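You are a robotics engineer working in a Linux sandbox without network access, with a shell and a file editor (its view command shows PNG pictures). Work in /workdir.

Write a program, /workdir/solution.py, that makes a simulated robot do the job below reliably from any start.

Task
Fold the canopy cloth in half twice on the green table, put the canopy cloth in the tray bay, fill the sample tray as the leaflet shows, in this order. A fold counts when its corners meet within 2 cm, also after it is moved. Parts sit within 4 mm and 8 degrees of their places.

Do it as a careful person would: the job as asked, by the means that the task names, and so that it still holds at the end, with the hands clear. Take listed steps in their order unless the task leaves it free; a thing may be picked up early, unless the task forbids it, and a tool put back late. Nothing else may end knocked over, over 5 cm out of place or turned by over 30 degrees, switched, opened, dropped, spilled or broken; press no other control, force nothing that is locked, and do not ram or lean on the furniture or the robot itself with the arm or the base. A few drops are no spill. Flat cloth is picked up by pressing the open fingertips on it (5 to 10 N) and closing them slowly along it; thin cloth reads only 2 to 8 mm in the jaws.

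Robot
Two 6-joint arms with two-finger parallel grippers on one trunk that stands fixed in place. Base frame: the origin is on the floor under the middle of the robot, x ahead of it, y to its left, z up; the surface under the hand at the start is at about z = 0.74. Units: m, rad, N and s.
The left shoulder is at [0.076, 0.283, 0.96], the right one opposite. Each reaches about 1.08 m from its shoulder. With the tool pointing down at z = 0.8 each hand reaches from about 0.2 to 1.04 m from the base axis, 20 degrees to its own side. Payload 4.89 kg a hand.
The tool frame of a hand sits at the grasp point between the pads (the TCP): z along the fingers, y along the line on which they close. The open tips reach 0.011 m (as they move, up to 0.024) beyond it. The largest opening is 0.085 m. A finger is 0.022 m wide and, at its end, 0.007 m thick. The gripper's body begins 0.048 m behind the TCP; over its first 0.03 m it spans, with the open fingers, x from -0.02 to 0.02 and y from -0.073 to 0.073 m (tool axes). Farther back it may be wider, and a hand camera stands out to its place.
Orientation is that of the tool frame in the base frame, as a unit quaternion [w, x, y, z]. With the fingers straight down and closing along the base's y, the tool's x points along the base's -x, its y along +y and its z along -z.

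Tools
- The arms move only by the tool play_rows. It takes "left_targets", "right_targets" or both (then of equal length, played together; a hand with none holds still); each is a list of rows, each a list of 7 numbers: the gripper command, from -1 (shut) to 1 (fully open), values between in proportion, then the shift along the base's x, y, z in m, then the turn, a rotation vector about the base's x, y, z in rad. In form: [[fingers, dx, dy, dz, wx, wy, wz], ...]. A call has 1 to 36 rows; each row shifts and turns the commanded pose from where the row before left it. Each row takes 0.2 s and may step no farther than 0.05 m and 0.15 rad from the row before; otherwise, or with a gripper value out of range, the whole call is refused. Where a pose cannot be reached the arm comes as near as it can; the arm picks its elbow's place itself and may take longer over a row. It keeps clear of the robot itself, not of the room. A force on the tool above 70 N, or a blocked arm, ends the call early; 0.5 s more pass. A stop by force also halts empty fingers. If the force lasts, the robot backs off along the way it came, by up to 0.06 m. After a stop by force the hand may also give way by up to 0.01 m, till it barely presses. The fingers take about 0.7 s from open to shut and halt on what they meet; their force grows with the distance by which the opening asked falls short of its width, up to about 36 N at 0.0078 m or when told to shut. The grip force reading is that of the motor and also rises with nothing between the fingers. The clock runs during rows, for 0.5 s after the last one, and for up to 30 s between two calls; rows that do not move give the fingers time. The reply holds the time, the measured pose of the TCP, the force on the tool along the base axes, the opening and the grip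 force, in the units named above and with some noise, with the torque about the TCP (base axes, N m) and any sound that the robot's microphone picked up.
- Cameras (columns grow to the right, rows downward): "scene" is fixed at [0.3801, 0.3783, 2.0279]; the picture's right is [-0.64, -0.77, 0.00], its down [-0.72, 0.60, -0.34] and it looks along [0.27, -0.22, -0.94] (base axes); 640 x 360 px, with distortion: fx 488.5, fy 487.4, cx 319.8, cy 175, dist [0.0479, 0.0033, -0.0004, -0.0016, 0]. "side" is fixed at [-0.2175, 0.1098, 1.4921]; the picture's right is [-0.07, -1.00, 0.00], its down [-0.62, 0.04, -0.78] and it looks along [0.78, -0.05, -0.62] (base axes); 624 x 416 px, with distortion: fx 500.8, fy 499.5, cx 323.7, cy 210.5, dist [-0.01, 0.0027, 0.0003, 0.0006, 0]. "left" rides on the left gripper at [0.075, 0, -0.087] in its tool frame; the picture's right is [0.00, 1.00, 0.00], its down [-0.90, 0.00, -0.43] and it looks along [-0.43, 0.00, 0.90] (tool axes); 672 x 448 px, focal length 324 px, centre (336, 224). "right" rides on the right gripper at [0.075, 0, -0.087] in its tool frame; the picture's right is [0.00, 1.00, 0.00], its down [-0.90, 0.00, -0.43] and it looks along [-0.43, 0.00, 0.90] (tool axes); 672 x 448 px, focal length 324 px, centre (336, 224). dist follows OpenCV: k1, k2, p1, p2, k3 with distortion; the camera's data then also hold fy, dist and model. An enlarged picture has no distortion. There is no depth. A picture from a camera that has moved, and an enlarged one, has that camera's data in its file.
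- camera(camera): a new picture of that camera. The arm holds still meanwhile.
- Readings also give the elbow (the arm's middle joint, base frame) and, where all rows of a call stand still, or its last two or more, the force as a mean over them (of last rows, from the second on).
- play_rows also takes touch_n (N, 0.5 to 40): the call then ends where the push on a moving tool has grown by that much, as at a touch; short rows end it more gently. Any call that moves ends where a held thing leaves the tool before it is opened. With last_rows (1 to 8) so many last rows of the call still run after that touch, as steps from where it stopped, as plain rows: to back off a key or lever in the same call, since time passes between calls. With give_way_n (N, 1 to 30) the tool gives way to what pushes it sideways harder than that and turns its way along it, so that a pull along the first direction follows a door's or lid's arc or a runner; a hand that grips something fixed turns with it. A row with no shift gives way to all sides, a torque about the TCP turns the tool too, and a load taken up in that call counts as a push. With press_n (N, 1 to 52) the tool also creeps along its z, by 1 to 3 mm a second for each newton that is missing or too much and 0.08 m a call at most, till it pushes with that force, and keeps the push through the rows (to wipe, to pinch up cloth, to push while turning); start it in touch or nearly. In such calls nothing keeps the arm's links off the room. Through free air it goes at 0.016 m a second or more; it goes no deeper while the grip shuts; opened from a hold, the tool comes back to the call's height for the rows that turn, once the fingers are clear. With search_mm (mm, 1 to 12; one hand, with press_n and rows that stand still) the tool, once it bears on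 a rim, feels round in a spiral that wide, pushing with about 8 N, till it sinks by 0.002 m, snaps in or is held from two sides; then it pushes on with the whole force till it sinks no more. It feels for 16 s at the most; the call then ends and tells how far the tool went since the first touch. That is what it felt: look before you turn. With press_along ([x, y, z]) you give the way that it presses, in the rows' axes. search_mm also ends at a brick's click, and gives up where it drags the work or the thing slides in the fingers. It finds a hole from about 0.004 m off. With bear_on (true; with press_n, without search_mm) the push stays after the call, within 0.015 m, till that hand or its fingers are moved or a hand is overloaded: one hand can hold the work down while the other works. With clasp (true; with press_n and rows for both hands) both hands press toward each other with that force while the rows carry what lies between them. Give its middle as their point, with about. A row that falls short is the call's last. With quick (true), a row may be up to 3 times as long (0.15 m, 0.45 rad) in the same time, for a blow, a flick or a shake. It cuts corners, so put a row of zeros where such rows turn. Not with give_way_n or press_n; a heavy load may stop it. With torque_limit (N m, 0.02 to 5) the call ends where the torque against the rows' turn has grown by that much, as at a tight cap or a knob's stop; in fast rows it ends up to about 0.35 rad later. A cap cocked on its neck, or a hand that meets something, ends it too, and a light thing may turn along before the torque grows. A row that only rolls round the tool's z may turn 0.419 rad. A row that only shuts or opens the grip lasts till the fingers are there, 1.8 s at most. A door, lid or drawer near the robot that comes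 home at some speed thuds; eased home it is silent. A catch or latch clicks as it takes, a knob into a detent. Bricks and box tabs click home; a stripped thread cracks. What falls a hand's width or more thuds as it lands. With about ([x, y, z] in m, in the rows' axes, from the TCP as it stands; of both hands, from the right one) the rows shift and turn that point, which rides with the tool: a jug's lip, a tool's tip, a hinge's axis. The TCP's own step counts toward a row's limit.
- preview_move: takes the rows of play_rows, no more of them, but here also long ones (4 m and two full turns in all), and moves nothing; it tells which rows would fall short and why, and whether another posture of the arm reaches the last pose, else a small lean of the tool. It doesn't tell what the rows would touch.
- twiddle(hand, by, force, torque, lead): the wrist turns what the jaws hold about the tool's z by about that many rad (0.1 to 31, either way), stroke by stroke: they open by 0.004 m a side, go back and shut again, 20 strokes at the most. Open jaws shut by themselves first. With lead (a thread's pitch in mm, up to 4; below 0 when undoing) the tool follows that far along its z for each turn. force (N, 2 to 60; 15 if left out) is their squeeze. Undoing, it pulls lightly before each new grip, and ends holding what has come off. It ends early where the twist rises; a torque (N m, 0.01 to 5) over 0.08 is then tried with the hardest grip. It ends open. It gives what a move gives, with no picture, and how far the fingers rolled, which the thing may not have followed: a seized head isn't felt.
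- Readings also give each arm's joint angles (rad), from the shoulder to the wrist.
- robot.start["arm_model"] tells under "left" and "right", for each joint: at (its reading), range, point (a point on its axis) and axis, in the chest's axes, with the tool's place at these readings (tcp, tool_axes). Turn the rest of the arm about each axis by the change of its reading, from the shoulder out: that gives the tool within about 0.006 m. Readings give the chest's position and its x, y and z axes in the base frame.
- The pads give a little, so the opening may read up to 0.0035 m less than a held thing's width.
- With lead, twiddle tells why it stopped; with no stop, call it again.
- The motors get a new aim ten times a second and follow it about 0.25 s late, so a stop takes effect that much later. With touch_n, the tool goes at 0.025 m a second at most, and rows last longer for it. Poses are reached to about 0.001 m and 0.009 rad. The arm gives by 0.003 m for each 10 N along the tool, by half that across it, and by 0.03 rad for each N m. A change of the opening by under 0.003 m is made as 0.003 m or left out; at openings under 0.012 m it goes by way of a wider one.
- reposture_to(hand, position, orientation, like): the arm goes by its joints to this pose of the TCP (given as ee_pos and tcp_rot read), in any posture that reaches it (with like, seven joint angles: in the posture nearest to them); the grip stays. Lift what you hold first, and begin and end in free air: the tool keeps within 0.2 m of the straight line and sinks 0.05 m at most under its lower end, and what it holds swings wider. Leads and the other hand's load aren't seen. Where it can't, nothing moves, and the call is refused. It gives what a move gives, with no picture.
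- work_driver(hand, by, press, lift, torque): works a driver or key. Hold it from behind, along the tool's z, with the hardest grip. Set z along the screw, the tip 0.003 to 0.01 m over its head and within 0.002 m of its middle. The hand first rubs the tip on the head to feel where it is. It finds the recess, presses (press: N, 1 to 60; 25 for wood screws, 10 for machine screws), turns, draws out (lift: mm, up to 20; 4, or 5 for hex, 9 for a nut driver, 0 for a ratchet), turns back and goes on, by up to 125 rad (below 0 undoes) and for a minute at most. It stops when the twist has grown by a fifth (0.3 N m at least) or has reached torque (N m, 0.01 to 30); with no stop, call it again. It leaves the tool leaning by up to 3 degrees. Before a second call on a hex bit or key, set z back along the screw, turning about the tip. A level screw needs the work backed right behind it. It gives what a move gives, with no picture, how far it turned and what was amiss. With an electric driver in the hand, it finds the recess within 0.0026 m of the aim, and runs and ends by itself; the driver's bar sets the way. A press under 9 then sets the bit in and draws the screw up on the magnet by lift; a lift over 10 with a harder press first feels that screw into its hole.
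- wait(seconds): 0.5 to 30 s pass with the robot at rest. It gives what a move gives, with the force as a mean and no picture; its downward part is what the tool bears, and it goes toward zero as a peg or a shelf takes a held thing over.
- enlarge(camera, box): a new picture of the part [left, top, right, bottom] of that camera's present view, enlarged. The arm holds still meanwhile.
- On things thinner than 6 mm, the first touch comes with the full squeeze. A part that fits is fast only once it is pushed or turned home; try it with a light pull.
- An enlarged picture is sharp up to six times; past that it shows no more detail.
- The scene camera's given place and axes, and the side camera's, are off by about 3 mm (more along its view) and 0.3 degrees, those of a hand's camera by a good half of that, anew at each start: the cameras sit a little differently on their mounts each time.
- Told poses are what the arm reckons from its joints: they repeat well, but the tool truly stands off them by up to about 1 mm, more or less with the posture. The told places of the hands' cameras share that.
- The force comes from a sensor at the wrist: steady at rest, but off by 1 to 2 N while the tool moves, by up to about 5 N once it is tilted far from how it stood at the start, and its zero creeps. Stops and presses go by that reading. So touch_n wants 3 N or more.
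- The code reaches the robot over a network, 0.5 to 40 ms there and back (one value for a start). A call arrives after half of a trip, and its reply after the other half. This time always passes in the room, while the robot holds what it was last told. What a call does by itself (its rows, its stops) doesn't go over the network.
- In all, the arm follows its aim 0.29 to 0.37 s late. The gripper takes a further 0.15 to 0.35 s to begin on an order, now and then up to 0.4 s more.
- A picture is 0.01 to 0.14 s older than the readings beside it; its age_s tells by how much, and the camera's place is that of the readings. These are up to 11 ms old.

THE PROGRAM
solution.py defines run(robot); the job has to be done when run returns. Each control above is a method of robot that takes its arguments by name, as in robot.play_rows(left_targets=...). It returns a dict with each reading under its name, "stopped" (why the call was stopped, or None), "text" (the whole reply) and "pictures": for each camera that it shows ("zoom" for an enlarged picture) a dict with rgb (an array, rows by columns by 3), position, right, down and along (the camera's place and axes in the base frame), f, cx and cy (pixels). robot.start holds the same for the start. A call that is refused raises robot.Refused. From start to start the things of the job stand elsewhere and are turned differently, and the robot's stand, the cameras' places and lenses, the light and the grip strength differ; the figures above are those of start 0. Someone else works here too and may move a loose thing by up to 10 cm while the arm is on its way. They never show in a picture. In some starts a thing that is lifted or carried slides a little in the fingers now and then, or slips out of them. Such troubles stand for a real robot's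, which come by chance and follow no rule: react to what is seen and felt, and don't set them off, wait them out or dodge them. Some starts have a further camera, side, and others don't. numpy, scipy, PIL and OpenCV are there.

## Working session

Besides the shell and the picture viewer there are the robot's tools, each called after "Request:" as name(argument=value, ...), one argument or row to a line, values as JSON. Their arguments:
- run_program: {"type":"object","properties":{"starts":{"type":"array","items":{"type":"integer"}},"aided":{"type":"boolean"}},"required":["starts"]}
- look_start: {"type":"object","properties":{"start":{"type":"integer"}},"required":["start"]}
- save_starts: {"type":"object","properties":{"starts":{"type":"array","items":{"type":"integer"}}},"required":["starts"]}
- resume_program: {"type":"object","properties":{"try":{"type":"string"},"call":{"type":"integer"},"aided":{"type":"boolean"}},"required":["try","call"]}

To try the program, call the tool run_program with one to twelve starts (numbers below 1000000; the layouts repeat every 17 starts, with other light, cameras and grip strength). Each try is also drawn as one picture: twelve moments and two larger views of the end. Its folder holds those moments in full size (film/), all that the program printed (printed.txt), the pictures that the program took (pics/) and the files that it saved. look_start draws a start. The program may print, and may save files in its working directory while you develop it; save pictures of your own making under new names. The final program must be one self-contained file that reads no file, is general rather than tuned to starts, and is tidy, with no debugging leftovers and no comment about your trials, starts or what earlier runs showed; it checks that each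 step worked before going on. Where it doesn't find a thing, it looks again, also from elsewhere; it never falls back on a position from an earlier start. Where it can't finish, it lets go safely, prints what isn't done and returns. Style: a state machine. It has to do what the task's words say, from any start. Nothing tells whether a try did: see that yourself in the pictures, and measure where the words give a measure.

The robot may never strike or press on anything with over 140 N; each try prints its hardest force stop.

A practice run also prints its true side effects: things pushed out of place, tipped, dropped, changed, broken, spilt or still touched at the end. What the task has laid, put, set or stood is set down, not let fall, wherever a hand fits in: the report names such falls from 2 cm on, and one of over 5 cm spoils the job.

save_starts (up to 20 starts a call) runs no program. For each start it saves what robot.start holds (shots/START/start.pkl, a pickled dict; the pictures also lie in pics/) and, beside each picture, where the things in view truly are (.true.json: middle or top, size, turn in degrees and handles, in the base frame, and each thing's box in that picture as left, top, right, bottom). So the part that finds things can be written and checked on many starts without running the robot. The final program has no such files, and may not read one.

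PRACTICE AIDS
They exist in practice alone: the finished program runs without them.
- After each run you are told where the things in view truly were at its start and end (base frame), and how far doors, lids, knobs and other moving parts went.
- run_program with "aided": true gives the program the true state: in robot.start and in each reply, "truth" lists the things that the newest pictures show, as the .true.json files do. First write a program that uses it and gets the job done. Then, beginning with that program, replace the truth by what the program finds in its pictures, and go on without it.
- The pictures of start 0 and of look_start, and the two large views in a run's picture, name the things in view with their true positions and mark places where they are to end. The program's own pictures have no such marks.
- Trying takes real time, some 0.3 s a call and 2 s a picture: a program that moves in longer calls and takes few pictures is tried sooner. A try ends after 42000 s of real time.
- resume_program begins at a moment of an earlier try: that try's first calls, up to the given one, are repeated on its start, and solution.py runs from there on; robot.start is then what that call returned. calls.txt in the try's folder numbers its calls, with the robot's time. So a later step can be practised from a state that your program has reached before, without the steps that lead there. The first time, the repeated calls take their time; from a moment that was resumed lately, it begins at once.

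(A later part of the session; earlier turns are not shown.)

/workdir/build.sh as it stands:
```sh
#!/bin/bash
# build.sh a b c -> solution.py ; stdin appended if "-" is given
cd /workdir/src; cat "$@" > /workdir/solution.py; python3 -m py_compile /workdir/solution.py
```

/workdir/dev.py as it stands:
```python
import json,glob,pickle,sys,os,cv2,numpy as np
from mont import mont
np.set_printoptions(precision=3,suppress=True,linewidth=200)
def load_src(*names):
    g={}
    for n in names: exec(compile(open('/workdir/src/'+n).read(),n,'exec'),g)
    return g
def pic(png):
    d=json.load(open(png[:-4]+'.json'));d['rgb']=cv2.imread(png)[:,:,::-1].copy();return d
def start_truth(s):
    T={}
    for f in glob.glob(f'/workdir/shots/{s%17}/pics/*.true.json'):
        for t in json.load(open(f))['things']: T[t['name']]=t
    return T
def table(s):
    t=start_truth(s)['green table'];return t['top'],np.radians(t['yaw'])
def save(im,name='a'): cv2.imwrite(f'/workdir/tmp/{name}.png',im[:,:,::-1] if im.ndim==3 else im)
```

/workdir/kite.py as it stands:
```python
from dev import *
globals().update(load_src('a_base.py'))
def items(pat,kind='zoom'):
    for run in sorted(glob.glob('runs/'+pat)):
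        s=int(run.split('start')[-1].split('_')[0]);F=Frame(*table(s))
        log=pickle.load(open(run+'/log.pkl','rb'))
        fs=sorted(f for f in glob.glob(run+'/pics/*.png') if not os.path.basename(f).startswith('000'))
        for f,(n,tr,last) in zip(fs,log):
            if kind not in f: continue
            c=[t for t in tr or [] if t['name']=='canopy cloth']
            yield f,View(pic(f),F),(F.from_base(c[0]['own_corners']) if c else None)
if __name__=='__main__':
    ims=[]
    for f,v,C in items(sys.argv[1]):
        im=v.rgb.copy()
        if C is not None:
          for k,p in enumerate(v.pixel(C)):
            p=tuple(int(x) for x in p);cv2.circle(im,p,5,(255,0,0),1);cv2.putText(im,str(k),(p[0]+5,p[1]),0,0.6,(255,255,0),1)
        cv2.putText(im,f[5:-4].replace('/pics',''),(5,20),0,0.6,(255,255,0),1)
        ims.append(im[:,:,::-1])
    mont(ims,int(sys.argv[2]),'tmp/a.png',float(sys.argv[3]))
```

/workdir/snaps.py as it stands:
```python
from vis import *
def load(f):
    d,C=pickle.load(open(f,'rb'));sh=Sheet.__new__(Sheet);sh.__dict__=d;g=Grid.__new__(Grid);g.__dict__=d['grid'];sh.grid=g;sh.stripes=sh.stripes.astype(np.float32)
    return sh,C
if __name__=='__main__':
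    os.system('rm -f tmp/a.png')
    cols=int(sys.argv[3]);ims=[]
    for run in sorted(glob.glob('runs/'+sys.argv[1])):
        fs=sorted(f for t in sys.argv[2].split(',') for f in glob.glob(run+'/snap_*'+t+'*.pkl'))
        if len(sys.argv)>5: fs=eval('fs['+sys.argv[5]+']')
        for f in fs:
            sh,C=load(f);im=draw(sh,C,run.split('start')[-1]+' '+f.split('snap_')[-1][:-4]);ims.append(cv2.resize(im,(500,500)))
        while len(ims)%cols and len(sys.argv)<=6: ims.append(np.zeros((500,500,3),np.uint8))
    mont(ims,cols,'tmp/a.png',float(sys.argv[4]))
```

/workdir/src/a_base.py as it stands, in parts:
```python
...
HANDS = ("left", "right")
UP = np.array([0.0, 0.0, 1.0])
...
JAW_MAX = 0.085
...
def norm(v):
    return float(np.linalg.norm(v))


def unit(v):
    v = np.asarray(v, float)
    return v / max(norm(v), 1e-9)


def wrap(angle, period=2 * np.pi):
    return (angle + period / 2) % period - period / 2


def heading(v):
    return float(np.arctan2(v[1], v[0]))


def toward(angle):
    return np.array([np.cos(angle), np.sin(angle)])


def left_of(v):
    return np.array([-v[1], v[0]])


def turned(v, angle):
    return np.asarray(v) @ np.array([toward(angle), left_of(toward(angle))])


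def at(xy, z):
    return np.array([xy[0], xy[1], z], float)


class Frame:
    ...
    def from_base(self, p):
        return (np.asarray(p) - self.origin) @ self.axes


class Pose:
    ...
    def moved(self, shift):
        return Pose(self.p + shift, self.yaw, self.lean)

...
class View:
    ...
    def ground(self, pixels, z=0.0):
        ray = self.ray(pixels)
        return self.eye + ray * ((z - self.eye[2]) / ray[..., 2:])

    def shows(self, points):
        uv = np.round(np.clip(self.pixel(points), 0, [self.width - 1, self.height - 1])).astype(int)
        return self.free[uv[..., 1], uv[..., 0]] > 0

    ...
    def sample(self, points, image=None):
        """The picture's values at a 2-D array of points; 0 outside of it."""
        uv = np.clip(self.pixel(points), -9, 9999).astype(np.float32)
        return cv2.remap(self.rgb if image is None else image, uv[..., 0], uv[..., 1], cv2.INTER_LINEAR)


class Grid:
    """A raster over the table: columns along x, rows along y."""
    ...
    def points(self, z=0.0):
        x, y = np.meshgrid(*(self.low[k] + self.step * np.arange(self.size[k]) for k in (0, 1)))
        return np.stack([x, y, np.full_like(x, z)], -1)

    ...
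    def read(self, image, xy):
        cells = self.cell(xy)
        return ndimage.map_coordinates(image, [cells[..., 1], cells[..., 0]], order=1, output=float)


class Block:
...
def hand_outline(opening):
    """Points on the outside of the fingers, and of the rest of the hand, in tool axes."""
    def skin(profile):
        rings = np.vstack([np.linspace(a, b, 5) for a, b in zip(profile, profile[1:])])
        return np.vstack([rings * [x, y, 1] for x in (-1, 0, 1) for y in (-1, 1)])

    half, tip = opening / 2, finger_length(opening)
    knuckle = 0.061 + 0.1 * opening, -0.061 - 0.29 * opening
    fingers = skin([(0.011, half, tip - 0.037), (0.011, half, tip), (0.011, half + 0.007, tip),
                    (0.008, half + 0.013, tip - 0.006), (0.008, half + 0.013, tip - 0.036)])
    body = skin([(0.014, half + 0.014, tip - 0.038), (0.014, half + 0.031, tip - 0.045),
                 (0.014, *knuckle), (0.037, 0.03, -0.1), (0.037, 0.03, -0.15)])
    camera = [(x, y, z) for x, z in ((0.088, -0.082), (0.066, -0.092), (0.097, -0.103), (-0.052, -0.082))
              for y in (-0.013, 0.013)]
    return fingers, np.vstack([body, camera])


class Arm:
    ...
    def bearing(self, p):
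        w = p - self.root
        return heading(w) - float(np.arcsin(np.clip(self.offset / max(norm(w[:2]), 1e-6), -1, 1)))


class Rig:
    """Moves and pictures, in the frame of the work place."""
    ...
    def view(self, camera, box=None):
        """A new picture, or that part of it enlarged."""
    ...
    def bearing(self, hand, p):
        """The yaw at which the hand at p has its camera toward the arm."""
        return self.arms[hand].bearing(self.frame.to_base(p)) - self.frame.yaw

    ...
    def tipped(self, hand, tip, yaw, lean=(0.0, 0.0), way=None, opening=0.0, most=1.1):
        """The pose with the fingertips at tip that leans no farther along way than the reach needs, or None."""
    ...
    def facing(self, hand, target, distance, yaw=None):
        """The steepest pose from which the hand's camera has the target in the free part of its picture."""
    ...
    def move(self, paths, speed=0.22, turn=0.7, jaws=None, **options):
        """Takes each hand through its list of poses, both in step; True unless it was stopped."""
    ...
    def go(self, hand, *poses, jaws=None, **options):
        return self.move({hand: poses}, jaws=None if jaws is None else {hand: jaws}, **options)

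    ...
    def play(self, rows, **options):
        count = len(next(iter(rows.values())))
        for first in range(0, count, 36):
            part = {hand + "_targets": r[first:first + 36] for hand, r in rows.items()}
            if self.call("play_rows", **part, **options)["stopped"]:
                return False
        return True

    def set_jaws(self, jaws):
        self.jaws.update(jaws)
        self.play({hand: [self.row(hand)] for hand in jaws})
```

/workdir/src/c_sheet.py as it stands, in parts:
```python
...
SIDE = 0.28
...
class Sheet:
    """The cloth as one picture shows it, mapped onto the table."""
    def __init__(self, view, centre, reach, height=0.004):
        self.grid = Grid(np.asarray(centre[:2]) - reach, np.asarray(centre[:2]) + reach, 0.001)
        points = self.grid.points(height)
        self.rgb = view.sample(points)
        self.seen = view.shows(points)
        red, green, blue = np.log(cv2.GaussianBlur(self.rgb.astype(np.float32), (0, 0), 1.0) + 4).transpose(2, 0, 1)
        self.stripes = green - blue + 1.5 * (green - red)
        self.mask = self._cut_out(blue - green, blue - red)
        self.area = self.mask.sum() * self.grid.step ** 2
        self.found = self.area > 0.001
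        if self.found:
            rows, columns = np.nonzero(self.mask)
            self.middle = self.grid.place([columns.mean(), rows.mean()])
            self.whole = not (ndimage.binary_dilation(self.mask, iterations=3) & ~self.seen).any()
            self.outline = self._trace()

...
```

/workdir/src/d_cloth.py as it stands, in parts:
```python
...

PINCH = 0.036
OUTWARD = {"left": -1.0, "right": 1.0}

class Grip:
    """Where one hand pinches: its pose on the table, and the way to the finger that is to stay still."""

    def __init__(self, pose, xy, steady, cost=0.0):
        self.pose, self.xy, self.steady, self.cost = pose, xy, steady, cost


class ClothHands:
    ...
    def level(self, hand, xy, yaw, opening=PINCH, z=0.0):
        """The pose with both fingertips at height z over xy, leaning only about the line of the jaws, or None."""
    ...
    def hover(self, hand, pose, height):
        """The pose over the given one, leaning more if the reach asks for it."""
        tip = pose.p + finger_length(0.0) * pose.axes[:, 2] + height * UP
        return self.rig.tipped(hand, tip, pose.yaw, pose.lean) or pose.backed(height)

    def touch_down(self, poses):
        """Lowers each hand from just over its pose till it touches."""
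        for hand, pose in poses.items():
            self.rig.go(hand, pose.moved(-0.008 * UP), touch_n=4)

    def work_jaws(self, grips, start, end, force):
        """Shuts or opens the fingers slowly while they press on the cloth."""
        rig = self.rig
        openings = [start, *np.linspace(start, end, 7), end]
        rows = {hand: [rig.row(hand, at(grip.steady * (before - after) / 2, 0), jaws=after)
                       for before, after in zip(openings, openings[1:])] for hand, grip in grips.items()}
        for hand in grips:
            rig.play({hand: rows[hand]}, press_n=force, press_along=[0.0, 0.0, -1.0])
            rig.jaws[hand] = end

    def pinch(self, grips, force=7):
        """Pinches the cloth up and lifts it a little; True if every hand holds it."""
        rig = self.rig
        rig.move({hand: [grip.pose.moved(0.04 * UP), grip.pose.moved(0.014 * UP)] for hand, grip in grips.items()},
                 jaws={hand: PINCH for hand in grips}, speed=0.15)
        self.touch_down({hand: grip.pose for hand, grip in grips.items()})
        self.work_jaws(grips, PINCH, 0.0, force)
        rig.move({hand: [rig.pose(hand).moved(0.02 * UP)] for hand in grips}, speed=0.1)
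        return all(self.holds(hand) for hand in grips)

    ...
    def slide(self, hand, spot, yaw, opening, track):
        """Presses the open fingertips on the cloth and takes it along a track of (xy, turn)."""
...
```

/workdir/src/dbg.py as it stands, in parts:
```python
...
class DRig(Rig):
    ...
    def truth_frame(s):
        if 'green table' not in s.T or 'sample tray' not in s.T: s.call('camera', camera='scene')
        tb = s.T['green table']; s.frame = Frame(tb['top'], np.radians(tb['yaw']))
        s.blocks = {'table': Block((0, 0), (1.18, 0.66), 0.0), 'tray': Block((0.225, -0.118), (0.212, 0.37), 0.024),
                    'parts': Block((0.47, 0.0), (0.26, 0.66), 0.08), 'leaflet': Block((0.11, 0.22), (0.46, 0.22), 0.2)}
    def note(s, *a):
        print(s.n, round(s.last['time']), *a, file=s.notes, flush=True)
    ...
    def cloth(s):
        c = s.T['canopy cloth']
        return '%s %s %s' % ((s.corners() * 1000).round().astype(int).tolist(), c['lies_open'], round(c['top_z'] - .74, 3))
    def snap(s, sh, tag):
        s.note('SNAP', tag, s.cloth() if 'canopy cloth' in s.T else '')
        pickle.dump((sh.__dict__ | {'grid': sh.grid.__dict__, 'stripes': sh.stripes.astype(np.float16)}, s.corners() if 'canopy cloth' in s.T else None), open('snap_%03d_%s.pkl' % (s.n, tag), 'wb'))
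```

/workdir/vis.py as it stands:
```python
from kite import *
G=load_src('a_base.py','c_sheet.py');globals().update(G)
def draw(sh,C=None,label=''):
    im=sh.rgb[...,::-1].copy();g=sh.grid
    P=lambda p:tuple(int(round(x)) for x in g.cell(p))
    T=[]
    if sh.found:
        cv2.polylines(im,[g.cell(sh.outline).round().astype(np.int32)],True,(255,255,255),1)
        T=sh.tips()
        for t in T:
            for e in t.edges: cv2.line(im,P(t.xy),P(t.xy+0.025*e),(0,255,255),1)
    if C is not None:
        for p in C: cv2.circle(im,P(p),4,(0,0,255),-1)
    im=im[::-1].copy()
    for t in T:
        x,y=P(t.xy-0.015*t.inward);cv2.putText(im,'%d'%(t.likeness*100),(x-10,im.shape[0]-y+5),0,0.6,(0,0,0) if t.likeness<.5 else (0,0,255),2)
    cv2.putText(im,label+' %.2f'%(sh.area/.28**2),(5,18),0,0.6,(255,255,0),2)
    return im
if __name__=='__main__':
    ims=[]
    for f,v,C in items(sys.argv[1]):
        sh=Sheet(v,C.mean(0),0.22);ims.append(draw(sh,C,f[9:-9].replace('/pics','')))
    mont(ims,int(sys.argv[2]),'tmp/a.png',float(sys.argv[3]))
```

Request:
resume_program(
  try="runs/008_start13",
  call=51,
  aided=true,
)

```text
start 13: the program ran to its end; ended at 170 s after 30 calls; force stops 0; side effects: none; picture: runs/016_start13/film.png
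truly, at the start (base frame, m): canopy cloth middle [0.786, 0.164, 0.755], its own corners [[0.693, 0.246, 0.75], [0.749, 0.184, 0.741], [0.86, 0.074, 0.741], [0.874, 0.23, 0.741]], 30% lying open; green table top [0.94, 0.11, 0.74], turned -90.0 degrees; tray bay top [0.914, -0.115, 0.745], turned -90.0 degrees; red sample handle middle [1.101, -0.28, 0.779], turned 7.0 degrees; black sample handle middle [0.761, -0.376, 0.779], turned -84.0 degrees; blue sample handle middle [0.839, -0.284, 0.779], turned -156.0 degrees; yellow sample handle middle [0.946, -0.316, 0.779], turned 156.0 degrees; black sample runner middle [0.92, -0.416, 0.762], turned 129.0 degrees; white sample runner middle [0.64, -0.269, 0.762], turned 38.0 degrees; brown sample knob middle [0.647, -0.419, 0.759], turned 22.0 degrees; pink sample knob middle [1.031, -0.316, 0.759], turned 139.0 degrees; brown sample ferrule middle [0.866, -0.45, 0.767], turned -27.0 degrees; gold sample ferrule middle [0.767, -0.454, 0.767], turned 173.0 degrees; silver sample finial middle [0.703, -0.287, 0.755], turned 145.0 degrees; teal sample finial middle [0.848, -0.367, 0.755], turned 15.0 degrees; sample tray middle [0.822, -0.115, 0.752], turned -90.0 degrees
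truly, at the end (base frame, m): canopy cloth middle [0.794, 0.159, 0.742], its own corners [[0.66, 0.024, 0.746], [0.658, 0.298, 0.741], [0.936, 0.292, 0.741], [0.928, 0.023, 0.741]], 93% lying open; green table top [0.94, 0.11, 0.74], turned -90.0 degrees; tray bay top [0.914, -0.115, 0.745], turned -90.0 degrees; red sample handle middle [1.101, -0.28, 0.779], turned 7.0 degrees; black sample handle middle [0.761, -0.376, 0.779], turned -84.0 degrees; blue sample handle middle [0.839, -0.284, 0.779], turned -156.0 degrees; yellow sample handle middle [0.946, -0.316, 0.779], turned 156.0 degrees; black sample runner middle [0.92, -0.416, 0.762], turned 129.0 degrees; white sample runner middle [0.64, -0.269, 0.762], turned 38.0 degrees; brown sample knob middle [0.647, -0.419, 0.759], turned 22.0 degrees; pink sample knob middle [1.031, -0.316, 0.759], turned 139.0 degrees; brown sample ferrule middle [0.866, -0.45, 0.767], turned -27.0 degrees; gold sample ferrule middle [0.767, -0.454, 0.767], turned 173.0 degrees; silver sample finial middle [0.703, -0.287, 0.755], turned 145.0 degrees; teal sample finial middle [0.848, -0.367, 0.755], turned 15.0 degrees; sample tray middle [0.822, -0.115, 0.752], turned -90.0 degrees
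left [-0.084 -0.024] 2.500910808179161 [0. 0.]
right [ 0.069 -0.088] 0.9082589796483675 [0.025 0.032]
True
{'left': np.float64(-0.16886734665324932), 'right': np.float64(0.0543593151253124)}
```

```bash
cd /workdir && cat runs/016_start13/notes.txt; python3 snaps.py '016*' _ 3 1
```

```text
1 103 r [ 350. -370.  280.] F[ 0. -0. -0.] w36.0 []
2 105 l [ -69. -186.  490.] F[-0. -0.  0.] w85.2 []
3 105 SNAP look [[-188, -1, 7], [76, 26, 1], [98, -255, 1], [-181, -266, 1]] 0.94 0.012
4 109 l [ -46. -126.   30.] F[0. 0. 0.] w80.4 []
5 111 l [ -46. -125.    0.] F[0. 0. 2.] w80.8 ['touch_n']
6 118 l [ -60. -161.    0.] F[-1.  1.  3.] w80.4 ['press_n', 'press_along']
7 120 l [ -61. -161.   99.] F[ 0. -0.  0.] w80.4 []
8 123 l [ -68. -216.  490.] F[-0.  0.  0.] w85.2 []
9 123 SNAP slid [[-29, -323, 6], [-216, -202, 1], [-80, 10, 1], [98, -91, 1]] 0.7 0.025
10 126 l [-84. -24. 130.] F[0. 0. 0.] w85.2 r [ 69. -87. 121.] F[-1. -1. -0.] w36.0 []
11 128 l [-84. -24.  15.] F[ 0. -0.  0.] w36.4 r [ 69. -87.  15.] F[-1. -0.  1.] w36.0 []
12 130 l [-84. -24.   1.] F[0. 0. 2.] w36.4 ['touch_n']
13 131 r [ 70. -88.   2.] F[-1.  0.  2.] w36.4 ['touch_n']
14 134 l [-95. -38.   2.] F[1. 1. 5.] w7.1 ['press_n', 'press_along']
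15 136 r [ 58. -78.   3.] F[ 2. -1.  7.] w6.8 ['press_n', 'press_along']
15 136   ! right hand out of reach, approached as far as the arm can: row 7 (row 7: joint 3 at its end (1 is at the shoulder); short by 0.002 m and 0.0 rad)
16 138 l [-95. -39.  19.] F[0. 0. 0.] w7.1 r [ 57. -80.  18.] F[-0.  0. -0.] w2.0 []
17 141 l [ -75. -411.  301.] F[-3.  0.  1.] w2.4 r [  57. -409.  300.] F[ 3. -1. -0.] w2.0 []
18 146 l [-171. -410.  300.] F[2. 0. 0.] w2.4 ['touch_n']
19 148 l [-169. -400.  100.] F[ 2. -0.  0.] w2.4 r [  55. -400.  100.] F[-2. -0. -0.] w2.0 []
21 152 l [-169. -121.   40.] F[ 2. -0.  0.] w2.4 r [  55. -120.   40.] F[-2. -1.  0.] w2.0 []
22 154 l [-169.  -49.    9.] F[1. 0. 1.] w2.4 r [ 54. -31.  12.] F[-2.  1.  3.] w2.0 []
23 156 l [-169.  -49.    4.] F[0. 0. 1.] w2.4 ['touch_n']
24 157 r [ 54. -31.   6.] F[-2.  0.  1.] w2.0 ['touch_n']
25 159 l [-168.  -26.    5.] F[ 0. -0.  0.] w45.2 ['press_n', 'press_along']
26 161 r [ 77. -31.   7.] F[-1. -0.  0.] w45.2 ['press_n', 'press_along']
27 163 l [-168.  -26.  105.] F[0. 0. 0.] w45.2 r [ 77. -32. 107.] F[-1. -0.  0.] w45.2 []
28 166 r [ 350. -370.  281.] F[-2.  0. -0.] w45.2 []
29 170 l [ -69. -217.  489.] F[-0. -0.  0.] w85.2 []
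30 170 SNAP laid [[86, -280, 6], [-188, -282, 1], [-182, -4, 1], [87, -12, 1]] 0.93 0.013
```

View /workdir/tmp/a.png

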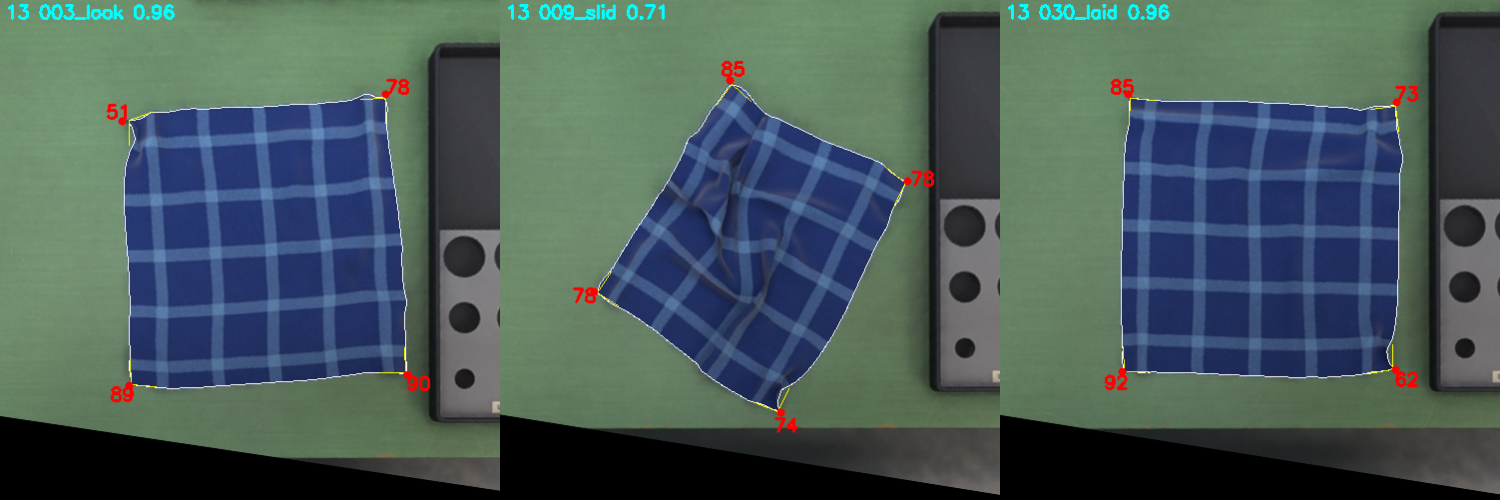

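```bash
cd /workdir
python3 - <<'EOF'
from dev import *
print([(s,round(table(s)[0][1],2),round(np.degrees(table(s)[1]))) for s in range(17)])
s=open('/workdir/src/d_cloth.py').read()
s=s.replace('''    def __init__(self, pose, xy, steady, cost=0.0):
        self.pose, self.xy, self.steady, self.cost = pose, xy, steady, cost
''','''    def __init__(self, pose, steady=0.0, lay_yaw=None):
        self.pose, self.steady, self.lay_yaw = pose, steady, lay_yaw
''')
s=s.replace('''"""Where one hand pinches: its pose on the table, and the way to the finger that is to stay still."""''','''"""A hand's pose on the cloth, which finger stays still (+1, -1 or 0 for neither) and its yaw for laying."""''')
a=s.index('    def work_jaws');b=s.index('    def pinch(')
s=s[:a]+'''    def work_jaws(self, grips, start, end, force):
        """Shuts or opens the fingers slowly while they press on the cloth."""
        rig = self.rig
        openings = [start, *np.linspace(start, end, 7), end, end]
        for hand, grip in grips.items():
            steady = grip.steady * left_of(toward(rig.pose(hand).yaw))
            rig.play({hand: [rig.row(hand, at(steady * (before - after) / 2, 0), jaws=after)
                             for before, after in zip(openings, openings[1:])]}, press_n=force, press_along=DOWN)
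            rig.jaws[hand] = end

'''+s[b:]
s=s.replace("press_along=[0.0, 0.0, -1.0]","press_along=DOWN").replace('PINCH = 0.036','PINCH = 0.036\nDOWN = [0.0, 0.0, -1.0]')
s+='''

class Spreader(ClothHands):
    """Opens the cloth out: both hands take the two likeliest corners, draw it taut and lay it."""

    RIGHT_EDGE = 0.095
    FAR_EDGE = -0.02

    def __init__(self, rig):
        super().__init__(rig)
        self.known = []
        self.last_span = 0.0
        self.lay_yaws = {hand: self._lay_yaws(hand) for hand in HANDS}

    def _lay_spot(self, hand, yaw, span=0.22):
        across = abs(np.cos(yaw)) > 0.5
        x = self.RIGHT_EDGE - (0.013 if across else 0.045) - (span if hand == "left" else 0.0)
        return np.array([x, self.FAR_EDGE - (0.032 if across else 0.012)])

    def _lay_yaws(self, hand):
        poses = [self.level(hand, self._lay_spot(hand, yaw), yaw) for yaw in np.arange(4) * np.pi / 2]
        least = min(norm(pose.lean) for pose in poses if pose)
        return [pose.yaw for pose in poses if pose and norm(pose.lean) < least + 0.15]

    def worth(self, tip):
        remembered = max([value for xy, value in self.known if norm(xy - tip.xy) < 0.04], default=0.0)
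        pointed = np.interp(tip.angle, [0.9, 1.7, 2.3], [0.4, 0.15, 0.0])
        return max(np.interp(tip.likeness, [0.35, 0.75], [0, 1]), pointed, remembered)

    def pairs(self, sheet):
        """(merit, left tip, right tip), the best first."""
        found = []
        tips = sheet.tips()
        for a in tips:
            for b in tips:
                line = b.xy - a.xy
                if norm(line) < 0.14 or unit(left_of(line)) @ (sheet.middle - a.xy) > 0.015:
                    continue
                merit = self.worth(a) + self.worth(b) + 3 * min(norm(line), 0.27) - 0.08 * abs(heading(line))
                if norm(line) > 0.305:
                    merit -= 1.2 if self.last_span > 0.28 else 0.6 * min(self.worth(a), self.worth(b))
                found.append((merit, a, b))
        return sorted(found, key=lambda pair: -pair[0])

    def grip(self, hand, sheet, tip, slant):
        """The pinch nearest to the tip that has both fingertips on the cloth, or None."""
        depth = cv2.distanceTransform(sheet.mask.astype(np.uint8), cv2.DIST_L2, 5)
        spots = Grid(tip.xy - 0.06, tip.xy + 0.06, 0.002).points()[..., :2].reshape(-1, 2)
        turn = slant + wrap(heading(tip.inward) - heading([-OUTWARD[hand], -1.0]) - slant)
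        options = []
        for lay_yaw in self.lay_yaws[hand]:
            for skew in np.radians([0, -15, 15, -30, 30, -45, 45]):
                yaw = lay_yaw + turn + skew
                soles = turned([(u, side * (PINCH / 2 + v)) for u in (-0.007, 0.007) for v in (0.0015, 0.0055)
                                for side in (-1, 1)], yaw)
                good = spots[sheet.grid.read(depth, spots[:, None] + soles).min(1) >= 4]
                roll = wrap(lay_yaw - self.rig.bearing(hand, at(self._lay_spot(hand, lay_yaw), 0))) + turn + skew
                if len(good) and abs(roll) < Rig.ROLL:
                    xy = good[np.linalg.norm(good - tip.xy, axis=1).argmin()]
                    cost = norm(xy - tip.xy) + 0.02 * abs(skew) * tip.likeness + 0.002 * abs(roll)
                    options.append((cost, xy, yaw, lay_yaw))
        for _, xy, yaw, lay_yaw in sorted(options, key=lambda option: option[0]):
            pose = self.level(hand, xy, yaw)
            if pose and xy[1] > -0.31:
                return Grip(pose, np.sign((xy - tip.xy) @ left_of(toward(yaw))), lay_yaw)
        return None

    def grips(self, sheet, a, b):
        slant = heading(b.xy - a.xy)
        if abs(slant) > 1.1:
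            return None
        grips = {hand: self.grip(hand, sheet, tip, slant) for hand, tip in zip(HANDS, (a, b))}
        return grips if all(grips.values()) else None

    def arrange(self, sheet, a, b):
        """Slides the cloth so that these tips lie where the hands can take them."""
        rig = self.rig
        outline = sheet.outline[::5] - sheet.middle

        def excess(turn):
            return turned(outline, turn)[:, 0].max() - turned(b.xy - sheet.middle, turn)[0]

        square = -heading(b.xy - a.xy)
        turn = min(square - np.radians([0, 15, 30]), key=lambda t: excess(t) + 0.03 * abs(t - square))
        ends = turned([a.xy - sheet.middle, b.xy - sheet.middle], turn)
        goal = np.array([self.RIGHT_EDGE - min(max(excess(turn) - 0.015, 0), 0.02) - ends[1, 0],
                         min(-0.03 - ends[:, 1].max(), -0.1)])
        track = []
        for share in np.linspace(0, 1, 9)[1:]:
            xy = sheet.middle + min(2 * share, 1) * (goal - sheet.middle)
            if share < 1:
                xy -= np.maximum(xy + turned(outline, share * turn).max(0) - [0.11, 0.09], 0)
            track.append((xy, share * (turn + np.clip(0.3 * turn, -0.4, 0.4) * sheet.area / SIDE ** 2)))
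        depth = cv2.distanceTransform(sheet.mask.astype(np.uint8), cv2.DIST_L2, 5)
        yaws = rig.bearing("left", at(goal, 0)) - turn / 2 + np.radians(np.arange(-75, 76, 15))
        options = [(min(sheet.grid.read(depth, sheet.middle + np.outer([-1, 1], left_of(toward(yaw))) * 0.04).min(), 25)
                    - abs(k - 5), yaw) for k, yaw in enumerate(yaws)]
        for _, yaw in sorted(options, reverse=True):
            if all(self.level("left", xy, yaw + t, 0.075) for xy, t in [(sheet.middle, 0.0)] + track):
                self.slide("left", sheet.middle, yaw, 0.075, track)
                self.known = [(goal + turned(xy - sheet.middle, turn), value) for xy, value in self.known]
                return True
        return False

    def take(self, grips, tips):
        """Looks again from close by, then pinches both tips."""
        rig = self.rig
        rig.move({hand: [self.hover(hand, grip.pose, 0.14)] for hand, grip in grips.items()},
                 jaws={hand: PINCH for hand in grips})
        slant = heading(tips[1].xy - tips[0].xy)
        for hand, tip in zip(HANDS, tips):
            close = Sheet(rig.view(hand), tip.xy, 0.1)
            near = [t for t in close.tips() if norm(t.xy - tip.xy) < 0.025] if close.found else []
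            if not near:
                return False
            grips[hand] = self.grip(hand, close, min(near, key=lambda t: norm(t.xy - tip.xy)), slant) or grips[hand]
        return self.pinch(grips)

    def stretch_and_lay(self, grips, values):
        rig = self.rig
        span = max(norm(rig.tip("left") - rig.tip("right")) - 0.01, 0.13)

        def poses(hand, way):
            x, y = self._lay_spot(hand, grips[hand].lay_yaw, 0.0)
            if hand == "left":
                x = self._lay_spot("right", grips["right"].lay_yaw)[0] - span
            return [rig.tipped(hand, [x, y + dy, z], grips[hand].lay_yaw) for dy, z in way]

        rig.move({hand: [self.hover(hand, rig.pose(hand), 0.14)] + poses(hand, [(-0.12, 0.33), (-0.25, 0.33)])
                  for hand in HANDS})
        rig.go("left", rig.pose("left").moved([span - 0.38, 0, 0]), touch_n=7)
        span = self.last_span = rig.tip("right")[0] - rig.tip("left")[0] - 0.001
        short = float(np.interp(span, [0.25, 0.32], [0.0, 0.06]))
        way = [(-0.28, 0.29 - short), (-0.22, 0.22 - short), (-0.06 - short, 0.06), (0.006 - short, 0.03), (-short, 0.012)]
        rig.move({hand: poses(hand, way) for hand in HANDS}, speed=0.13)
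        ends = {hand: self.level(hand, rig.tip(hand)[:2], grips[hand].lay_yaw, 0.0) for hand in HANDS}
        rig.move({hand: [(ends[hand] or rig.pose(hand)).moved(0.012 * UP)] for hand in HANDS})
        for hand in HANDS:
            self.touch_down({hand: rig.pose(hand).moved(-0.012 * UP)})
        self.work_jaws(grips, 0.0, PINCH + 0.01, 4)
        self.known = [(rig.tip(hand)[:2] + [0.018 * OUTWARD[hand], 0.012], 0.9 * value)
                      for hand, value in zip(HANDS, values)]
        self.leave(HANDS)

    def leave(self, hands):
        rig = self.rig
        if any(rig.jaws[hand] < PINCH for hand in hands):
            rig.set_jaws({hand: PINCH for hand in hands})
        rig.move({hand: [self.hover(hand, rig.pose(hand), 0.03), self.hover(hand, rig.pose(hand), 0.12)] for hand in hands})
'''
open('/workdir/src/d_cloth.py','w').write(s)
EOF
cat > src/x_spread.py <<'EOF'
def park(rig):
    root=rig.frame.from_base(rig.arms['right'].root);p=at(root[:2]+0.55*unit(np.array([0.3,-0.12])-root[:2]),0.28)
    return rig.tipped('right',p,rig.bearing('right',p))
def look(rig,xy,tag):
    for k in range(3):
        rig.move({'left':[rig.facing('left',at(xy,0),0.6)],'right':[park(rig)]},jaws={'left':JAW_MAX})
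        sh=Sheet(rig.view('left',(121,0,551,287)),xy,0.25)
        if sh.whole: break
        xy=sh.middle
    rig.snap(sh,tag);return sh
def flat(sh):
    return sh.area>0.9*SIDE**2 and sum(t.likeness>0.45 for t in sh.tips())==4
def run(robot):
    rig=DRig(robot);rig.truth_frame();S=Spreader(rig)
    xy=np.array([-0.07,-0.13]);slides=0;tag='start';hist=[];passes=0
    for it in range(12):
        sh=look(rig,xy,tag);xy=sh.middle;hist.append('%s%.2f'%(tag[0:2],sh.area/SIDE**2))
        if flat(sh) or passes>=5: break
        P=S.pairs(sh)
        ready=[(m,a,b,S.grips(sh,a,b)) for m,a,b in P if m>P[0][0]-(0.2,0.5,9)[min(slides,2)]]
        ready=[r for r in ready if r[3]]
        if not ready:
            m,a,b=P[0];rig.note('ARRANGE',round(m,2),a.xy,b.xy)
            if not S.arrange(sh,a,b): hist.append('noslide');break
            slides+=1;tag='slid';xy=rig.tip('left')[:2];continue
        m,a,b,g=ready[0];slides=0;vals=[S.worth(a),S.worth(b)];rig.note('TAKE',round(m,2),a.xy,b.xy,np.array(vals),[(x.pose.lean,round(x.pose.yaw,2),round(x.lay_yaw,2)) for x in g.values()])
        if not S.take(g,(a,b)):
            S.leave(HANDS);tag='missed';continue
        S.stretch_and_lay(g,vals);passes+=1;tag='laid';xy=np.array([-0.06,-0.15]);hist.append('[%d]'%(S.last_span*1000))
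    print(' '.join(hist))
EOF
./build.sh a_base.py c_sheet.py d_cloth.py dbg.py x_spread.py
cat > fake.py <<'EOF'
# kinematic stand-in for the robot: catches crashes before a real try
from dev import *
from scipy.spatial.transform import Rotation as R
class Refused(Exception): pass
class Fake:
    Refused=Refused
    def __init__(s,n,render):
        s.start=pickle.load(open(f'/workdir/shots/{n}/start.pkl','rb'));s.start['truth']=list(start_truth(n).values());s.st={k:v for k,v in s.start.items() if k not in('pictures','truth','arm_model')};s.render=render;s.st['text']=''
    def out(s,**k): return dict(s.st,stopped=None,**k)
    def play_rows(s,left_targets=None,right_targets=None,**k):
        for h,rows in (('left',left_targets),('right',right_targets)):
            if rows is None: continue
            assert 1<=len(rows)<=36
            p=np.array(s.st[h+'_ee_pos']);w,x,y,z=s.st[h+'_tcp_rot'];r=R.from_quat([x,y,z,w])
            for row in rows:
                assert np.linalg.norm(row[1:4])<=0.05 and np.linalg.norm(row[4:])<=0.15,row
                f=0.4 if 'touch_n' in k else 1
                p=p+f*np.array(row[1:4]);r=R.from_rotvec(row[4:])*r;s.st[h+'_width']=max((row[0]+1)/2*0.085,0.002)
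            x,y,z,w=r.as_quat();s.st[h+'_tcp_rot']=[w,x,y,z];s.st[h+'_ee_pos']=list(p)
        s.st['time']+=0.2*len(rows)+0.5
        return s.out()
    def wait(s,seconds): return s.out()
    def shot(s,h,box=None):
        p=np.array(s.st[h+'_ee_pos']);w,x,y,z=s.st[h+'_tcp_rot'];r=R.from_quat([x,y,z,w])
        d=dict(position=p+r.apply([.075,0,-.087]),right=r.apply([0,1,0]),down=r.apply([-.902,0,-.431]),along=r.apply([-.431,0,.902]),f=324.,cx=336.,cy=224.)
        if box is not None:
            k=672/(box[2]-box[0]);d.update(f=324*k,cx=(336-box[0])*k,cy=(224-box[1])*k)
        d['rgb']=np.zeros((448,672,3),np.uint8);d['rgb']=s.render(d);return d
    def camera(s,camera):
        return s.out(pictures={camera:s.shot(camera) if camera in('left','right') else s.start['pictures'][camera]})
    def enlarge(s,camera,box): return s.out(pictures={'zoom':s.shot(camera,box)})
if __name__=='__main__':
    g={};exec(compile(open('/workdir/solution.py').read(),'solution.py','exec'),g)
    import kite
    L=list(kite.items('007*'));os.chdir('/workdir/tmp')
    for n,i in zip(map(int,sys.argv[1:]),(1,4,9,14,0,3)):
        F=g['Frame'](*table(n));src=L[i][1]
        def render(d):
            v=g['View'](d,F);u=np.stack(np.meshgrid(np.arange(672),np.arange(448)),-1);P=v.ground(u)
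            im=src.sample(P);im[im.sum(2)==0]=(110,140,105);return im
        print('start',n);g['run'](Fake(n,render))
EOF
time python3 fake.py 0 1 13 6
```

```text
[(0, 0.16, -135), (1, 0.16, -135), (2, 0.11, -90), (3, 0.16, -135), (4, 0.16, -90), (5, 0.23, -135), (6, 0.06, -90), (7, 0.16, -135), (8, 0.16, -135), (9, 0.16, -135), (10, 0.11, -90), (11, 0.16, -90), (12, 0.06, -90), (13, 0.11, -90), (14, 0.16, -135), (15, 0.16, -135), (16, 0.16, -135)]
start 0
st0.41 mi0.41 mi0.41 mi0.41 mi0.41 mi0.41 mi0.41 mi0.41 mi0.41 mi0.41 mi0.41 mi0.41
start 1Traceback (most recent call last):
  File "/workdir/fake.py", line 41, in <module>
    print('start',n);g['run'](Fake(n,render))
                     ~~~~~~~~^^^^^^^^^^^^^^^^
  File "solution.py", line 778, in run
    if not S.arrange(sh,a,b): hist.append('noslide');break
           ~~~~~~~~~^^^^^^^^
  File "solution.py", line 671, in arrange
    self.slide("left", sheet.middle, yaw, 0.075, track)
    ~~~~~~~~~~^^^^^^^^^^^^^^^^^^^^^^^^^^^^^^^^^^^^^^^^^
  File "solution.py", line 566, in slide
    rig.go(hand, self.hover(hand, poses[0], 0.1), poses[0].moved(0.03 * UP), jaws=opening)
    ~~~~~~^^^^^^^^^^^^^^^^^^^^^^^^^^^^^^^^^^^^^^^^^^^^^^^^^^^^^^^^^^^^^^^^^^^^^^^^^^^^^^^^
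  File "solution.py", line 386, in go
    return self.move({hand: poses}, jaws=None if jaws is None else {hand: jaws}, **options)
           ~~~~~~~~~^^^^^^^^^^^^^^^^^^^^^^^^^^^^^^^^^^^^^^^^^^^^^^^^^^^^^^^^^^^^^^^^^^^^^^^
  File "solution.py", line 383, in move
    return self.play(rows, **options)
           ~~~~~~~~~^^^^^^^^^^^^^^^^^
  File "solution.py", line 397, in play
    if self.call("play_rows", **part, **options)["stopped"]:
       ~~~~~~~~~^^^^^^^^^^^^^^^^^^^^^^^^^^^^^^^^
  File "solution.py", line 739, in call
    r = Rig.call(s, c, **k); s.n += 1
  File "solution.py", line 275, in call
    reply = getattr(self.robot, control)(**arguments)
  File "/workdir/fake.py", line 20, in play_rows
    s.st['time']+=0.2*len(rows)+0.5
                      ~~~^^^^^^
TypeError: object of type 'NoneType' has no len()

real	0m3.977s
user	0m3.741s
sys	0m0.404s
```

```bash
cd /workdir && sed -i "s/s.st\['time'\]+=0.2\*len(rows)+0.5/s.st['time']+=0.2*len(left_targets or right_targets)+0.5/" fake.py && python3 fake.py 0; head -8 tmp/notes.txt; cat > tmp/t1.py <<'EOF'
import sys;sys.path.insert(0,'/workdir')
from vis import *
st=pickle.load(open('shots/13/start.pkl','rb'))
class R:
    start=st
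    def camera(s,camera): return dict(pictures={camera:st['pictures'][camera]})
rig=Rig(R());v=rig.view('left');im=v.rgb.copy();im[v.free==0]//=2;im[v.free==0,0]+=100
save(im)
EOF
python3 tmp/t1.py
```

```text
start 0
st0.41 mi0.41 mi0.41 mi0.41 mi0.41 mi0.41 mi0.41 mi0.41 mi0.41 mi0.41 mi0.41 mi0.41
1 2 l [ -11. -187.  486.] F[0. 0. 0.] w85.0 r [ 468. -139.  291.] F[0. 0. 0.] w85.0 []
1 2   ! 
2 2 SNAP start [[-137, -150, 12], [-71, -74, 1], [-50, 33, 1], [-117, 23, 10]] 0.32 0.045
2 2 TAKE 1.84 [-0.308 -0.131] [ 0.008 -0.199] [0.125 1.   ] [(array([-0.455, -0.154]), 3.47, 3.14), (array([-0.602,  0.216]), 2.8, 3.14)]
3 6 l [-281. -134.  144.] F[0. 0. 0.] w36.0 r [ -30. -186.  145.] F[0. 0. 0.] w36.0 []
3 6   ! 
6 7 l [-281. -134.  264.] F[0. 0. 0.] w36.0 r [ -30. -186.  265.] F[0. 0. 0.] w36.0 []
6 7   ! 
```

View /workdir/tmp/a.png

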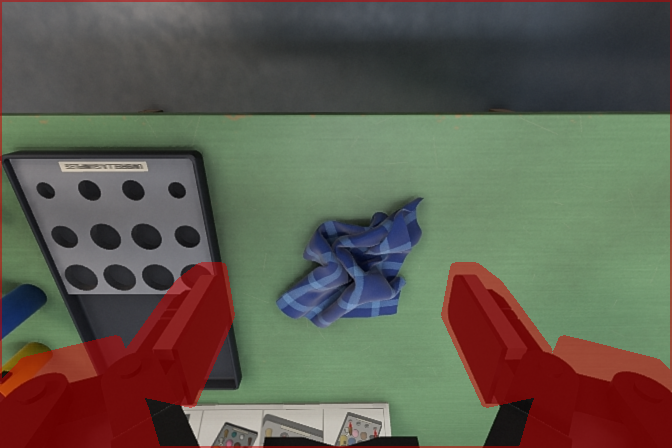

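```bash
cd /workdir && python3 - <<'EOF'
s=open('/workdir/src/d_cloth.py').read()
a=s.index('    def take(');b=s.index('    def stretch_and_lay')
s=s[:a]+s[b:]
s=s.replace('''        rig.move({hand: [grip.pose.moved(0.04 * UP), grip.pose.moved(0.014 * UP)] for hand, grip in grips.items()},
                 jaws={hand: PINCH for hand in grips}, speed=0.15)
''','''        rig.move({hand: [self.hover(hand, grip.pose, 0.14), grip.pose.moved(0.04 * UP), grip.pose.moved(0.014 * UP)]
                  for hand, grip in grips.items()}, jaws={hand: PINCH for hand in grips})
''')
open('/workdir/src/d_cloth.py','w').write(s)
s=open('/workdir/src/a_base.py').read()
s=s.replace('''    camera = [(x, y, z) for x, z in ((0.088, -0.082), (0.066, -0.092), (0.097, -0.103), (-0.052, -0.082))
              for y in (-0.013, 0.013)]
    return fingers, np.vstack([body, camera])''','''    palm = skin([(0.019, 0.0, -0.047), (0.019, 0.025, -0.047)])
    camera = [(x, y, z) for x, z in ((0.088, -0.082), (0.066, -0.092), (0.097, -0.103), (-0.052, -0.082))
              for y in (-0.013, 0.013)]
    return fingers, np.vstack([body, palm, camera])''')
open('/workdir/src/a_base.py','w').write(s)
EOF
sed -i 's/S.take(g,(a,b))/S.pinch(g)/' src/x_spread.py; ./build.sh a_base.py c_sheet.py d_cloth.py dbg.py x_spread.py; time python3 fake.py 0 5 13 6 4 1; grep -v '!' tmp/notes.txt | head -30
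```

```text
start 0
1 2 l [ -11. -187.  486.] F[0. 0. 0.] w85.0 r [ 468. -139.  291.] F[0. 0. 0.] w85.0 []
2 2 SNAP start [[-137, -150, 12], [-71, -74, 1], [-50, 33, 1], [-117, 23, 10]] 0.32 0.045
2 2 TAKE 1.84 [-0.308 -0.131] [ 0.008 -0.199] [0.125 1.   ] [(array([-0.455, -0.154]), 3.47, 3.14), (array([-0.602,  0.216]), 2.8, 3.14)]
3 6 l [-281. -134.   18.] F[0. 0. 0.] w36.0 r [ -30. -186.   19.] F[0. 0. 0.] w36.0 []
4 7 l [-281. -134.    9.] F[0. 0. 0.] w36.0 ['touch_n']
5 8 r [ -30. -186.   11.] F[0. 0. 0.] w36.0 ['touch_n']
6 10 l [-276. -151.    9.] F[0. 0. 0.] w2.0 ['press_n', 'press_along']
7 12 r [ -36. -202.   10.] F[0. 0. 0.] w2.0 ['press_n', 'press_along']
8 13 l [-276. -151.   29.] F[0. 0. 0.] w2.0 r [ -36. -202.   30.] F[0. 0. 0.] w2.0 []
9 16 l [-153. -302.  330.] F[0. 0. 0.] w2.0 r [  82. -302.  330.] F[0. 0. 0.] w2.0 []
10 18 l [-211. -302.  330.] F[0. 0. 0.] w2.0 ['touch_n']
11 22 l [-210.  -88.   12.] F[0. 0. 0.] w2.0 r [ 82. -88.  12.] F[0. 0. 0.] w2.0 []
12 23 l [-212.  -88.   14.] F[0. 0. 0.] w2.0 r [ 81. -88.  13.] F[0. 0. 0.] w2.0 []
13 24 l [-212.  -88.    6.] F[0. 0. 0.] w2.0 ['touch_n']
14 24 r [ 81. -88.   5.] F[0. 0. 0.] w2.0 ['touch_n']
15 27 l [-212.  -65.    7.] F[0. 0. 0.] w46.0 ['press_n', 'press_along']
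16 29 r [ 81. -65.   6.] F[0. 0. 0.] w46.0 ['press_n', 'press_along']
17 31 l [-212.  -65.  127.] F[0. 0. 0.] w46.0 r [ 81. -65. 126.] F[0. 0. 0.] w46.0 []
18 34 l [  -1. -207.  486.] F[0. 0. 0.] w85.0 r [ 468. -139.  281.] F[0. 0. 0.] w46.0 []
19 34 SNAP laid [[-137, -150, 12], [-71, -74, 1], [-50, 33, 1], [-117, 23, 10]] 0.32 0.045Traceback (most recent call last):
  File "/workdir/fake.py", line 41, in <module>
    print('start',n);g['run'](Fake(n,render))
                     ~~~~~~~~^^^^^^^^^^^^^^^^
  File "solution.py", line 764, in run
    m,a,b=P[0];rig.note('ARRANGE',round(m,2),a.xy,b.xy)
          ~^^^
IndexError: list index out of range

real	0m0.850s
user	0m0.928s
sys	0m0.100s
```

```bash
cd /workdir && python3 - <<'EOF'
s=open('/workdir/src/c_sheet.py').read()
s=s.replace("self.seen = view.shows(points)","self.seen = ndimage.binary_erosion(view.shows(points))")
open('/workdir/src/c_sheet.py','w').write(s)
s=open('/workdir/src/d_cloth.py').read()
s=s.replace('''    def leave(self, hands):''','''    def draw_out(self, sheet):
        """Lifts the cloth by one tip and lays it out long."""
        rig = self.rig
        for tip in sorted(sheet.tips(), key=lambda t: -self.worth(t) - 3 * norm(t.xy - sheet.middle)):
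            grip = self.grip("left", sheet, tip, 0.0)
            if grip:
                break
        else:
            return False
        if self.pinch({"left": grip}):
            yaw = rig.bearing("left", at([0.0, -0.1], 0))
            rig.go("left", self.hover("left", rig.pose("left"), 0.15), rig.tipped("left", [-0.22, -0.25, 0.38], yaw))
            way = [(-0.18, -0.23, 0.3), (0.03, -0.11, 0.04), (0.06, -0.09, 0.015)]
            rig.go("left", *[rig.tipped("left", p, yaw) for p in way], speed=0.14)
            self.known = [(np.array(way[-1][:2]), 0.9 * self.worth(tip))]
        self.leave(["left"])
        return True

    def leave(self, hands):''')
open('/workdir/src/d_cloth.py','w').write(s)
s=open('/workdir/src/x_spread.py').read()
s=s.replace("xy,0.25)","xy,0.27)").replace('''            m,a,b=P[0];rig.note('ARRANGE',round(m,2),a.xy,b.xy)
            if not S.arrange(sh,a,b): hist.append('noslide');break
''','''            if P: m,a,b=P[0];rig.note('ARRANGE',round(m,2),a.xy,b.xy)
            if not P or slides>=2 or not S.arrange(sh,a,b):
                S.draw_out(sh);tag='drawn';slides=0;xy=np.array([-0.08,-0.17]);continue
''')
open('/workdir/src/x_spread.py','w').write(s)
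EOF
./build.sh a_base.py c_sheet.py d_cloth.py dbg.py x_spread.py; time python3 fake.py 0 5 13 6 4 1
```

```text
start 0
st0.41 [291] la0.41 [292] la0.41 [292] la0.41 [292] la0.41 [292] la0.41
start 5Traceback (most recent call last):
  File "/workdir/fake.py", line 41, in <module>
    print('start',n);g['run'](Fake(n,render))
                     ~~~~~~~~^^^^^^^^^^^^^^^^
  File "solution.py", line 773, in run
    rig=DRig(robot);rig.truth_frame();S=Spreader(rig)
                                        ~~~~~~~~^^^^^
  File "solution.py", line 585, in __init__
    self.lay_yaws = {hand: self._lay_yaws(hand) for hand in HANDS}
                           ~~~~~~~~~~~~~~^^^^^^
  File "solution.py", line 594, in _lay_yaws
    least = min(norm(pose.lean) for pose in poses if pose)
ValueError: min() iterable argument is empty

real	0m1.459s
user	0m1.530s
sys	0m0.135s
```

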